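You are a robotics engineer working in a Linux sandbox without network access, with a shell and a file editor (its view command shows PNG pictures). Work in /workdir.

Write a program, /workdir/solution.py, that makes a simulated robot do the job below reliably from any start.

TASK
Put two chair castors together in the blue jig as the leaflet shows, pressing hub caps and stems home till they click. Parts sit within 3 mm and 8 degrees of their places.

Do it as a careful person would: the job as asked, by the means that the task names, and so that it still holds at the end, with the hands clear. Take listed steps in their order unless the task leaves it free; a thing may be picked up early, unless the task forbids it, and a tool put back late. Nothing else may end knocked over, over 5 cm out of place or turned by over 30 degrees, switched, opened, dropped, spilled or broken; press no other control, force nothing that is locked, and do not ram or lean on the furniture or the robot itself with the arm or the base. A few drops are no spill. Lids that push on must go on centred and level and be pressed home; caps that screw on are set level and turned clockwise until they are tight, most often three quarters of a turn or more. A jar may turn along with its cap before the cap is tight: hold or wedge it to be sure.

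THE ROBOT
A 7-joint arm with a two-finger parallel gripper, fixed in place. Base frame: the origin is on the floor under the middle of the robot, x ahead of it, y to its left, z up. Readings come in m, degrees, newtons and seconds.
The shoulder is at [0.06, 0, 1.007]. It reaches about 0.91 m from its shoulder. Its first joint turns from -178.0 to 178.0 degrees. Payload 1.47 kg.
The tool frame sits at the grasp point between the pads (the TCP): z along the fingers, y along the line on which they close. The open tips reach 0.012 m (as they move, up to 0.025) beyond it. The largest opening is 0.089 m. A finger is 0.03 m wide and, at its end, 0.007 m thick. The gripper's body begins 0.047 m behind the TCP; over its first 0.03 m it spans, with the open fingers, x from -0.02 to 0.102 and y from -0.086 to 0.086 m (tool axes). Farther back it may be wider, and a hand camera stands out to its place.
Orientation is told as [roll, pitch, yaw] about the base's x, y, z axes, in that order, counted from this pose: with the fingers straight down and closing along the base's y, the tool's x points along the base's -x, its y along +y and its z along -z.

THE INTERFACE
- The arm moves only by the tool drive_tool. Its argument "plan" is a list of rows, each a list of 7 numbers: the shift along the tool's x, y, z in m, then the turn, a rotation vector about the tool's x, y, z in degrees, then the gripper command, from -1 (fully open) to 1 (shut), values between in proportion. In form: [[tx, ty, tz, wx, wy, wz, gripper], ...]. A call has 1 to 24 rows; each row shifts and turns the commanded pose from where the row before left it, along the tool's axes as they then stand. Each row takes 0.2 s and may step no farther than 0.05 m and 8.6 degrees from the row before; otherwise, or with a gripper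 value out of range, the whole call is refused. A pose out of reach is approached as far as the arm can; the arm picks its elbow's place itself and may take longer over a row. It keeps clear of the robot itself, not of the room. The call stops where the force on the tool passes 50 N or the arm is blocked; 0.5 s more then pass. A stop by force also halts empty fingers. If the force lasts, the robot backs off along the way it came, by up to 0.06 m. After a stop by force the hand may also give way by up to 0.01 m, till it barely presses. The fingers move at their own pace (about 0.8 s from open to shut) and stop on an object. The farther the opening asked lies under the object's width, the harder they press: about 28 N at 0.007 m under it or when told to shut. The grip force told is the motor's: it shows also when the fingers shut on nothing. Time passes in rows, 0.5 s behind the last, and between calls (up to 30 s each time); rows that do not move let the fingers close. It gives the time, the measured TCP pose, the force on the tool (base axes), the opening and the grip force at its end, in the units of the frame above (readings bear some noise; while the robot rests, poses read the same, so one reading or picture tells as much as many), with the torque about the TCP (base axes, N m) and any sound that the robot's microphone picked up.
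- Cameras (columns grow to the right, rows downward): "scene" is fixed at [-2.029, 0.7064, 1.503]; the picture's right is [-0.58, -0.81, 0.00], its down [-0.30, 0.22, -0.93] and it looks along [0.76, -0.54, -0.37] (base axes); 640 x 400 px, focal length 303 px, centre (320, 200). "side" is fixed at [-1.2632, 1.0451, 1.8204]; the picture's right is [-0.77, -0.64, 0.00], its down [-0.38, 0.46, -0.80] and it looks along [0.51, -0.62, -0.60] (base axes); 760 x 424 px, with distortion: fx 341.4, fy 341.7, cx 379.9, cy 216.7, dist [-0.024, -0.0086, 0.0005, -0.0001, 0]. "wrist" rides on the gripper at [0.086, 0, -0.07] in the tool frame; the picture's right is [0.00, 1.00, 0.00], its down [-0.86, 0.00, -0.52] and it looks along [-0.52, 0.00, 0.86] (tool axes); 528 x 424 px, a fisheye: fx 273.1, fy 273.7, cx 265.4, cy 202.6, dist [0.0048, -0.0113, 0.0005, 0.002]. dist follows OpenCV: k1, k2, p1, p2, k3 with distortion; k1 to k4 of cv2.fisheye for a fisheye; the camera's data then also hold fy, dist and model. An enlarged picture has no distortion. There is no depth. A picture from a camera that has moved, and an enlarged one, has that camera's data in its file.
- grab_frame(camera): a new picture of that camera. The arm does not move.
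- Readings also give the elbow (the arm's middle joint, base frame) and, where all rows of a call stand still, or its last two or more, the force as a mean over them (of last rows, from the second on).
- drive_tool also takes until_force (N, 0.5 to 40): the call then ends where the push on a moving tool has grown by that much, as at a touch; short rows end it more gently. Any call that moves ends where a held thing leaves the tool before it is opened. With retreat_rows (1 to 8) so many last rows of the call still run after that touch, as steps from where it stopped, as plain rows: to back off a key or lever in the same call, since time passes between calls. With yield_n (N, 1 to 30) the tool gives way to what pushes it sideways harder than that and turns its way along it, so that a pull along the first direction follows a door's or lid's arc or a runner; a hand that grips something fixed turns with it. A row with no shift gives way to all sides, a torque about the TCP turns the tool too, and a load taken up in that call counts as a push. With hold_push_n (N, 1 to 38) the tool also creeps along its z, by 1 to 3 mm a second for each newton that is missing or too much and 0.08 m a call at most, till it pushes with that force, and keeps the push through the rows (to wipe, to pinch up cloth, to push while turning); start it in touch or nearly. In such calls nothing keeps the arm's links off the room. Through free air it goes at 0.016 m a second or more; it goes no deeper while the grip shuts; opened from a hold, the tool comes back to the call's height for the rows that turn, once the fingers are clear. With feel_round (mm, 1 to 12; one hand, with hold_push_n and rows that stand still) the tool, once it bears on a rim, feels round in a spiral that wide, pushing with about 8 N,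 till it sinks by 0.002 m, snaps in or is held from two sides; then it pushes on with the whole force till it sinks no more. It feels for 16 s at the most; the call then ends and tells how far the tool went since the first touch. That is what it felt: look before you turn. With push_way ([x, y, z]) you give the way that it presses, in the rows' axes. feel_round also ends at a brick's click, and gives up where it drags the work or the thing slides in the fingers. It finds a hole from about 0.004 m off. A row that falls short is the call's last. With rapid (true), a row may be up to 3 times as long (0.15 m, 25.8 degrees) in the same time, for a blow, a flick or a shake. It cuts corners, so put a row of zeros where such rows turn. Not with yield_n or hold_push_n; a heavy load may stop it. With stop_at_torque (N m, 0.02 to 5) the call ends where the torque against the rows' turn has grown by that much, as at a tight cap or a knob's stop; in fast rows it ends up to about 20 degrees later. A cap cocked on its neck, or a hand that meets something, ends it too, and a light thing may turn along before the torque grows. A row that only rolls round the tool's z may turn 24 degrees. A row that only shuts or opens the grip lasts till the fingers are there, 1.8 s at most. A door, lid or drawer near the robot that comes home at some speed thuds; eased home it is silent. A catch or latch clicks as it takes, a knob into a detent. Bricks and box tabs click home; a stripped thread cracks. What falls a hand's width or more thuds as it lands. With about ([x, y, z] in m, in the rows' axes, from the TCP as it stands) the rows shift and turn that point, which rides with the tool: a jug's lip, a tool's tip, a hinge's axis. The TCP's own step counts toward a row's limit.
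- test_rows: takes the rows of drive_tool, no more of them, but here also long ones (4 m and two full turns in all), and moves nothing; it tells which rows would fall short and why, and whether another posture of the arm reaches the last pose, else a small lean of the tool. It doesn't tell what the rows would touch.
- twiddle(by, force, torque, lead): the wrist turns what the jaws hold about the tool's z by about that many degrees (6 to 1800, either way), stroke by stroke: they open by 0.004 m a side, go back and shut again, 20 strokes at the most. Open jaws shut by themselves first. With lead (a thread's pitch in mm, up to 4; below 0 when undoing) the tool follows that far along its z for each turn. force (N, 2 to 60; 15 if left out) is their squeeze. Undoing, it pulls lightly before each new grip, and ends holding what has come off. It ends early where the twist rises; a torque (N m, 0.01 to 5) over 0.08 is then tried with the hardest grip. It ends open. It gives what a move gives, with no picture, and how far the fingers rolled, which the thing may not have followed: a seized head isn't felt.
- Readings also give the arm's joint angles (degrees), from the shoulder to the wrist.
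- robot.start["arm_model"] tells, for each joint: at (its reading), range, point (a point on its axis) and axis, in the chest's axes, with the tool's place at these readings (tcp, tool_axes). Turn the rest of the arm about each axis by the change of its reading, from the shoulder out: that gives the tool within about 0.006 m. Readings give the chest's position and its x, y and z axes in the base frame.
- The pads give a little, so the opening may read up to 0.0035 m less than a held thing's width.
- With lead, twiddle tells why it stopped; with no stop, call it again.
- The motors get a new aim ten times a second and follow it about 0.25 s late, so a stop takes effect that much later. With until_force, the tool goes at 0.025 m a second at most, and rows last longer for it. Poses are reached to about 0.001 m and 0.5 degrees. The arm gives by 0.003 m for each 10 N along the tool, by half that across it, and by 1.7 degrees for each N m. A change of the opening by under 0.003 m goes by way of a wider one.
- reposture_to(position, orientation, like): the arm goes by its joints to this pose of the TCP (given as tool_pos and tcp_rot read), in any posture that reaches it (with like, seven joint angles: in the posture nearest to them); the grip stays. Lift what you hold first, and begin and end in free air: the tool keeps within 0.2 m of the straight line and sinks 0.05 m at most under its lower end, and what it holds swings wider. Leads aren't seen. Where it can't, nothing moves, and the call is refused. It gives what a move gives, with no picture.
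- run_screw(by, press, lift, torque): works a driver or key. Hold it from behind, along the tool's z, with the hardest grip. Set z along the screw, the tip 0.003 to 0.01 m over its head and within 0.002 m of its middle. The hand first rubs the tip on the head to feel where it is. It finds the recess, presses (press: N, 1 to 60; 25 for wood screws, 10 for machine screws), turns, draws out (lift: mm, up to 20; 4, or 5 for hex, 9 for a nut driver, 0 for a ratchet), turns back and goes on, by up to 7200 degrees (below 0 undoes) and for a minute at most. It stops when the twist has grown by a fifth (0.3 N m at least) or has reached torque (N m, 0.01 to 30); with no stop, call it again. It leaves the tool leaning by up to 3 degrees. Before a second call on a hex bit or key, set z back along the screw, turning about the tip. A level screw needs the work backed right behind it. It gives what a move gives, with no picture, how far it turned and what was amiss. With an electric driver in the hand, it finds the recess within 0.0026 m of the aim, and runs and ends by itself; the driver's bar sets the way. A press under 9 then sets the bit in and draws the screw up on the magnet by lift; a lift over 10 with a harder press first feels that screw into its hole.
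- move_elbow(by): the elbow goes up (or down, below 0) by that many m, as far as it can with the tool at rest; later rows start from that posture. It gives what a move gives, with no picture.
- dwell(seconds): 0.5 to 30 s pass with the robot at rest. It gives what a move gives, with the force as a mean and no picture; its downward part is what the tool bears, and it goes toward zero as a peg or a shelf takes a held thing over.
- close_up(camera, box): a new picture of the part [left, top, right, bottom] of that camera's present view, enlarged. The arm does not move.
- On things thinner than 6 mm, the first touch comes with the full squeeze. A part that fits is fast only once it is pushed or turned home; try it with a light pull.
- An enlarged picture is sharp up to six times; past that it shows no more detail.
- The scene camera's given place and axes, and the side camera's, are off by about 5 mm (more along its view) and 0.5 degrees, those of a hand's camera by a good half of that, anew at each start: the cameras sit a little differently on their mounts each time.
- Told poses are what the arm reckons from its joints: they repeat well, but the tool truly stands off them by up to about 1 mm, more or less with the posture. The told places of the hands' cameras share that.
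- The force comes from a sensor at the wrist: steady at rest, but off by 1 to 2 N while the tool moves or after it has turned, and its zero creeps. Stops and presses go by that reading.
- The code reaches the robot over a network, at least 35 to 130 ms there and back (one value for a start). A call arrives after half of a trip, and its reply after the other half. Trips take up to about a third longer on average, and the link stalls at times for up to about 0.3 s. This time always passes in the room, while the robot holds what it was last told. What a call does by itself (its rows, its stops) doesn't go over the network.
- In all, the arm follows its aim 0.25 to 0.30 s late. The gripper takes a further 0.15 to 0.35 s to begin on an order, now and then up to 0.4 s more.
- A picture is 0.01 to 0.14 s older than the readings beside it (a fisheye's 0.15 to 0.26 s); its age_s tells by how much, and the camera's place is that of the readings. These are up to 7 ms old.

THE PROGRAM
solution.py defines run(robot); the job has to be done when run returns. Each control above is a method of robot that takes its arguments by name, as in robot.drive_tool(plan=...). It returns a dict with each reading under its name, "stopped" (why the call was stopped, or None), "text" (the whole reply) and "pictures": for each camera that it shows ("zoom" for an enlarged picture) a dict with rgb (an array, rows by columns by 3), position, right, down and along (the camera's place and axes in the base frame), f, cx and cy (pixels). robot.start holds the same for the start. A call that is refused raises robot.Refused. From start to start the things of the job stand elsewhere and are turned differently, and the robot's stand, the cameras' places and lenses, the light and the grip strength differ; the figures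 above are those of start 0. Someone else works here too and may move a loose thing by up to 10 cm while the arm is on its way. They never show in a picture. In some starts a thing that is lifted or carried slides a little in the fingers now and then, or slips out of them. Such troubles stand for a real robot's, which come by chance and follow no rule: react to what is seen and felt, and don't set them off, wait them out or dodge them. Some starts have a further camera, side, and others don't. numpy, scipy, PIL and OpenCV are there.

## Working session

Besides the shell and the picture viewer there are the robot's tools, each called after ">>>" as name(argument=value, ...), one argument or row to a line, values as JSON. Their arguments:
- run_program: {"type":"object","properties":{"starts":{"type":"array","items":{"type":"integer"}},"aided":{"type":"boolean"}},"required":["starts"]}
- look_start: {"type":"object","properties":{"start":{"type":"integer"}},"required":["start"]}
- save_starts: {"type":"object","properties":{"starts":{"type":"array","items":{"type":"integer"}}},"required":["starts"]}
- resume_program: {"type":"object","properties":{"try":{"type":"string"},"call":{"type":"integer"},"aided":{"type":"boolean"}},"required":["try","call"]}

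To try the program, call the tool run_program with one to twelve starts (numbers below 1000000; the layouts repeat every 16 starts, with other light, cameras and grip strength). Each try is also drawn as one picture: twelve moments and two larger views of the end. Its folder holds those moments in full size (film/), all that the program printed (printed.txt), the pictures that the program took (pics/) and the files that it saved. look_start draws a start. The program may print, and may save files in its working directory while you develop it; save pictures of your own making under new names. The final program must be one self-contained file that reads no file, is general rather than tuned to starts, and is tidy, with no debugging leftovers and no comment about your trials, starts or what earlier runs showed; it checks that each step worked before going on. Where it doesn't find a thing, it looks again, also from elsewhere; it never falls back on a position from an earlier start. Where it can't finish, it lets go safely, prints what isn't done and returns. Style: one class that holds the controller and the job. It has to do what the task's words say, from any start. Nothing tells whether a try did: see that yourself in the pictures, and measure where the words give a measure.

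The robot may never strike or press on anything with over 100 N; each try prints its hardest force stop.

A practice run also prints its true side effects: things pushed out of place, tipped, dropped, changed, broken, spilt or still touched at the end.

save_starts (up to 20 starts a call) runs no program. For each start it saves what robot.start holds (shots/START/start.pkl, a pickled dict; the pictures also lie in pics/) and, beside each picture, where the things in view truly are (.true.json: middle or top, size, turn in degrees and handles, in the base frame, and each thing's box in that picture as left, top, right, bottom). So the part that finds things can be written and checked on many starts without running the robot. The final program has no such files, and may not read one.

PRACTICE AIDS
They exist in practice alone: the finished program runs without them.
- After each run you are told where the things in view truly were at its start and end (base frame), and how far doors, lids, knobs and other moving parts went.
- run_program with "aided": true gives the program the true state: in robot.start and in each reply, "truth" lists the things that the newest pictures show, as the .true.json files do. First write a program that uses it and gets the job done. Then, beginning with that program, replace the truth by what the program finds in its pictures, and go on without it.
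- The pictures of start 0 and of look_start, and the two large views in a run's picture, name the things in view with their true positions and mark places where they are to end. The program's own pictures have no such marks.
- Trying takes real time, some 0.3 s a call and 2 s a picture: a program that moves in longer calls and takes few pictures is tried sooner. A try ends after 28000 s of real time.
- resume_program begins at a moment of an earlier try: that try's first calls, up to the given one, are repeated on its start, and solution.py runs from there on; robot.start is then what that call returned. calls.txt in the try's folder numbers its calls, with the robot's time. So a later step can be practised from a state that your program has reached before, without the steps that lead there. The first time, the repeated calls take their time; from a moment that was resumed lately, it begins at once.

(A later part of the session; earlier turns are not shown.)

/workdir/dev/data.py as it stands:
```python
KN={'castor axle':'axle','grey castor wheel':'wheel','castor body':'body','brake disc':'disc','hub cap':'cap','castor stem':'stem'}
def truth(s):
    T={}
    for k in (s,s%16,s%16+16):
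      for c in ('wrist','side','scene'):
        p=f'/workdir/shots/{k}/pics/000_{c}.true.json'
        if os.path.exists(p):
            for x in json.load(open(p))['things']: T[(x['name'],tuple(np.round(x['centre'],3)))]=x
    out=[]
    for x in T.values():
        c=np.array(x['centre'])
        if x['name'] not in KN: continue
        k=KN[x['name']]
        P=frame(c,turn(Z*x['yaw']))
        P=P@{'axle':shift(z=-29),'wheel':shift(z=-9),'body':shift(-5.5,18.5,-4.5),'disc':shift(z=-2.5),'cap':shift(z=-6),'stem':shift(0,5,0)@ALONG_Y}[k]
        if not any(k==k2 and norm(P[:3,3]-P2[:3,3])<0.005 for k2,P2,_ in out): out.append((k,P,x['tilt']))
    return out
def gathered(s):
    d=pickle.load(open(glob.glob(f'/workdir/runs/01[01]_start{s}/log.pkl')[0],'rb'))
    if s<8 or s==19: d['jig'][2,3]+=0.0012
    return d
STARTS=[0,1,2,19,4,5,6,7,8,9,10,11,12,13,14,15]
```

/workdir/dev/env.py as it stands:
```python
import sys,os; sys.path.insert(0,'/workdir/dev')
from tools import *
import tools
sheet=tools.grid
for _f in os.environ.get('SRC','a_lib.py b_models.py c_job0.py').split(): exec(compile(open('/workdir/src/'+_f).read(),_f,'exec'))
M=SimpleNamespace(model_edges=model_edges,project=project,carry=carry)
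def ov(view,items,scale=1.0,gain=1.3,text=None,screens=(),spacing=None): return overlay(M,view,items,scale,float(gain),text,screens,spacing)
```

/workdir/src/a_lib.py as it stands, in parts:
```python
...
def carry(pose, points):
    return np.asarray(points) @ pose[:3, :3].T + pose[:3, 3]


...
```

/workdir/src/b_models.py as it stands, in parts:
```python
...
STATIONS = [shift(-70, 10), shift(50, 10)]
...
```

```bash
cd /workdir; cat > /tmp/s2.py <<'E'
import os; os.environ['SRC']='a_lib.py b_models.py b_spot.py'
exec(open('/workdir/dev/env.py').read()); exec(open('/workdir/dev/data.py').read())
seen={}
for s in STARTS:
    d=gathered(s); J=inv(d['jig'])
    for k in (s%16,s%16+16):
      for c in ('wrist','side','scene'):
        p=f'/workdir/shots/{k}/pics/000_{c}.true.json'
        if os.path.exists(p):
            for x in json.load(open(p))['things']:
                if x['name'] in KN or x['name'] in('body rest','castor parts board'): continue
                seen.setdefault(x['name'],{})[s]=(*np.round(carry(J,x['centre'])*1000),x['yaw'],x['tilt'],*np.array(x['size'])*1000)
    T=truth(s); P=np.array([carry(J,p[:3,3]) for k,p,_ in T])*1000
    far=sorted([(round(norm(p[:2,3]-[0.06,0])*1000),k) for k,p,_ in T])[-2:]
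    print(s,'x',P[:,0].min().round(),P[:,0].max().round(),'y',P[:,1].min().round(),P[:,1].max().round(),T[P[:,1].argmax()][0],P[P[:,1].argmax(),0].round(),far,'stations',[round(norm((d['jig']@S)[:2,3]-[0.06,0])*1000) for S in STATIONS])
for n,v in seen.items():
    a=np.array(list(v.values()),float); print(n,len(a),a.min(0),a.max(0)[:3])
E
python /tmp/s2.py; python - <<'E'
import pickle
d=pickle.load(open('/workdir/shots/0/start.pkl','rb')); print([k for k in d]); print(d['text'][:600])
E
```

```text
0 x -280.0 310.0 y -241.0 51.0 cap -184.0 [(740, 'body'), (786, 'cap')] stations [705, 675]
1 x -259.0 275.0 y -234.0 82.0 body -246.0 [(581, 'wheel'), (709, 'body')] stations [581, 566]
2 x -258.0 270.0 y -198.0 66.0 axle -167.0 [(677, 'body'), (728, 'axle')] stations [632, 588]
19 x -266.0 279.0 y -245.0 72.0 cap -35.0 [(768, 'cap'), (804, 'body')] stations [723, 685]
4 x -274.0 269.0 y -230.0 -43.0 body 208.0 [(508, 'wheel'), (573, 'body')] stations [547, 519]
5 x -310.0 296.0 y -229.0 112.0 cap -138.0 [(744, 'body'), (799, 'cap')] stations [677, 637]
6 x -274.0 266.0 y -227.0 44.0 body 205.0 [(713, 'wheel'), (793, 'body')] stations [705, 676]
7 x -293.0 301.0 y -229.0 56.0 cap -203.0 [(716, 'body'), (777, 'cap')] stations [689, 668]
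8 x -320.0 298.0 y -185.0 24.0 body -209.0 [(666, 'body'), (752, 'body')] stations [690, 669]
9 x -273.0 272.0 y -226.0 38.0 body 209.0 [(608, 'axle'), (705, 'body')] stations [611, 576]
10 x -292.0 252.0 y -248.0 46.0 body -215.0 [(707, 'axle'), (729, 'body')] stations [642, 619]
11 x -272.0 301.0 y -230.0 75.0 axle -148.0 [(689, 'body'), (727, 'axle')] stations [632, 589]
12 x -276.0 263.0 y -212.0 64.0 axle 184.0 [(674, 'axle'), (718, 'body')] stations [642, 619]
13 x -267.0 304.0 y -227.0 1.0 body -220.0 [(584, 'wheel'), (649, 'body')] stations [594, 569]
14 x -242.0 297.0 y -230.0 80.0 cap 175.0 [(587, 'cap'), (678, 'body')] stations [587, 540]
15 x -253.0 302.0 y -229.0 -5.0 body 204.0 [(653, 'body'), (755, 'body')] stations [705, 675]
phone 6 [-382.  -15.   65.   45.    0.   68.    8.  140.] [-381.  -13.   66.]
display tablet 6 [-429.  -15.   64.   45.    0.  213.   10.  138.] [-428.  -13.   65.]
stylus box 6 [ 366. -156.   -9.  -45.    0.   24.  105.   17.] [ 367. -154.   -7.]
battery 3 [ 439. -166.   -7.  -45.    0.   44.   88.   19.] [ 439. -165.   -6.]
cable box 2 [366. -25.  -8. -45.   0.  38.  66.  18.] [367. -24.  -7.]
['stopped', 'text', 't', 'tool_pos', 'tcp_rot', 'wrist_force', 'torque', 'finger_gap', 'grasp_force', 'joint angles', 'elbow', 'chest position', 'chest axes', 'pictures', 'arm_model']
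t: 0.0
tool_pos: [0.0542, 0.4255, 1.0653]
tcp_rot: [0.0, 0.0, 0.0]
wrist_force: [0.0, 0.0, 0.0]
torque: [0.0, 0.0, 0.0]
finger_gap: 0.0887
grasp_force: 0.1
joint angles: [90.7, -10.4, 0.1, 112.0, 0.0, 78.5, -89.2]
elbow: [0.0599, -0.0009, 1.305]
chest position: [-0.0003, -0.0, 1.007]
chest axes: [[1.0, 0.0, 0.0], [0.0, 1.0, 0.0], [0.0, 0.0, 1.0]]
```

View /workdir/runs/011_start15/film.png

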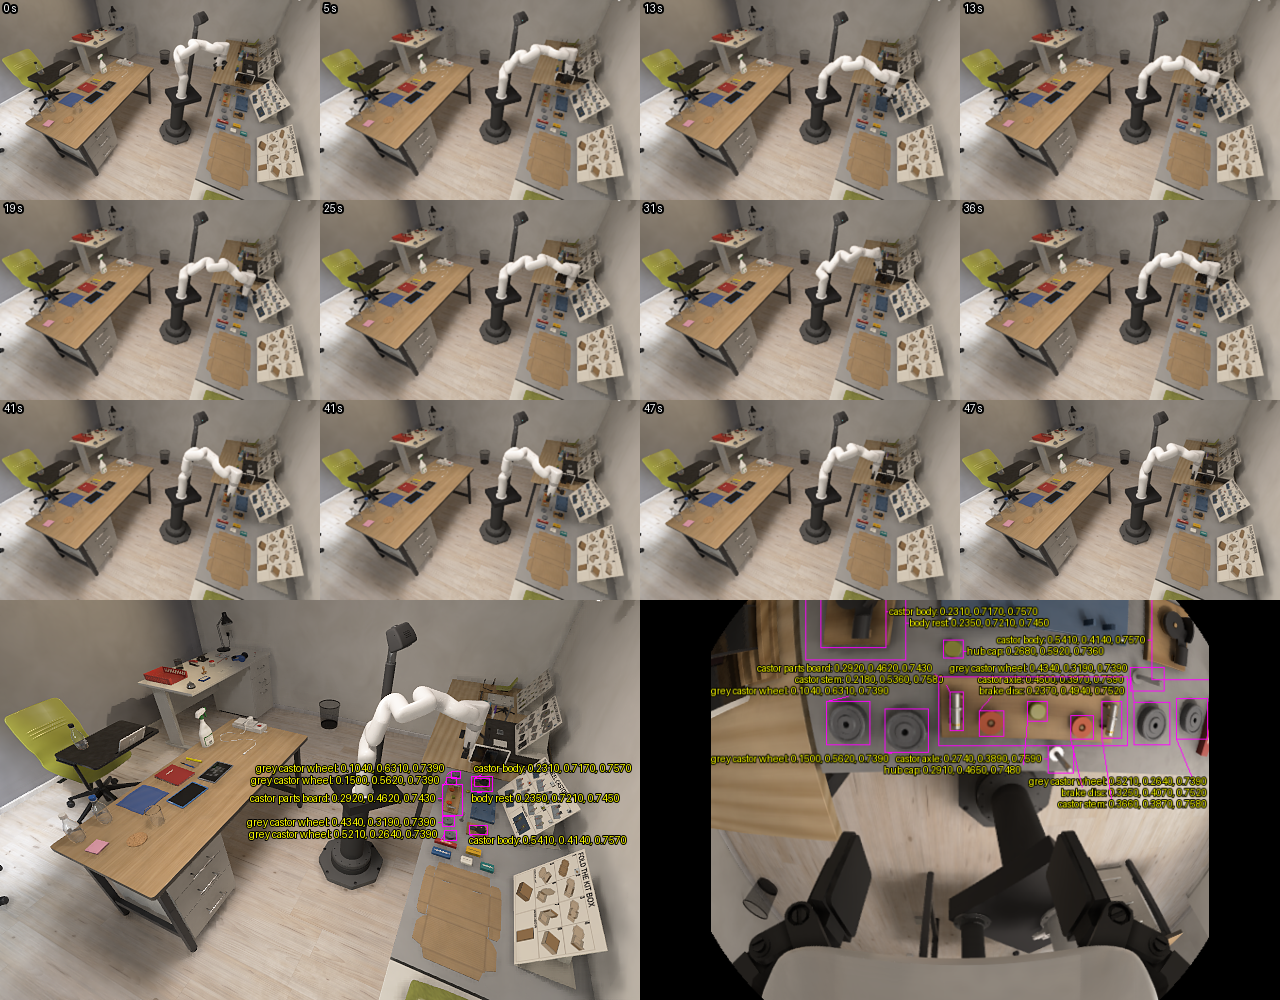

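```bash
cd /workdir; cat > /tmp/s2.py <<'E'
import os; os.environ['SRC']='a_lib.py b_models.py b_spot.py'
exec(open('/workdir/dev/env.py').read()); exec(open('/workdir/dev/data.py').read())
d=gathered(5); T=d['tiles']
ims=[T[k][j].rgb for k,j in ((2,1),(3,1),(2,2),(3,2),(7,2),(1,2))]
sheet(ims,3)
E
python /tmp/s2.py
```

```text
(no output)
```

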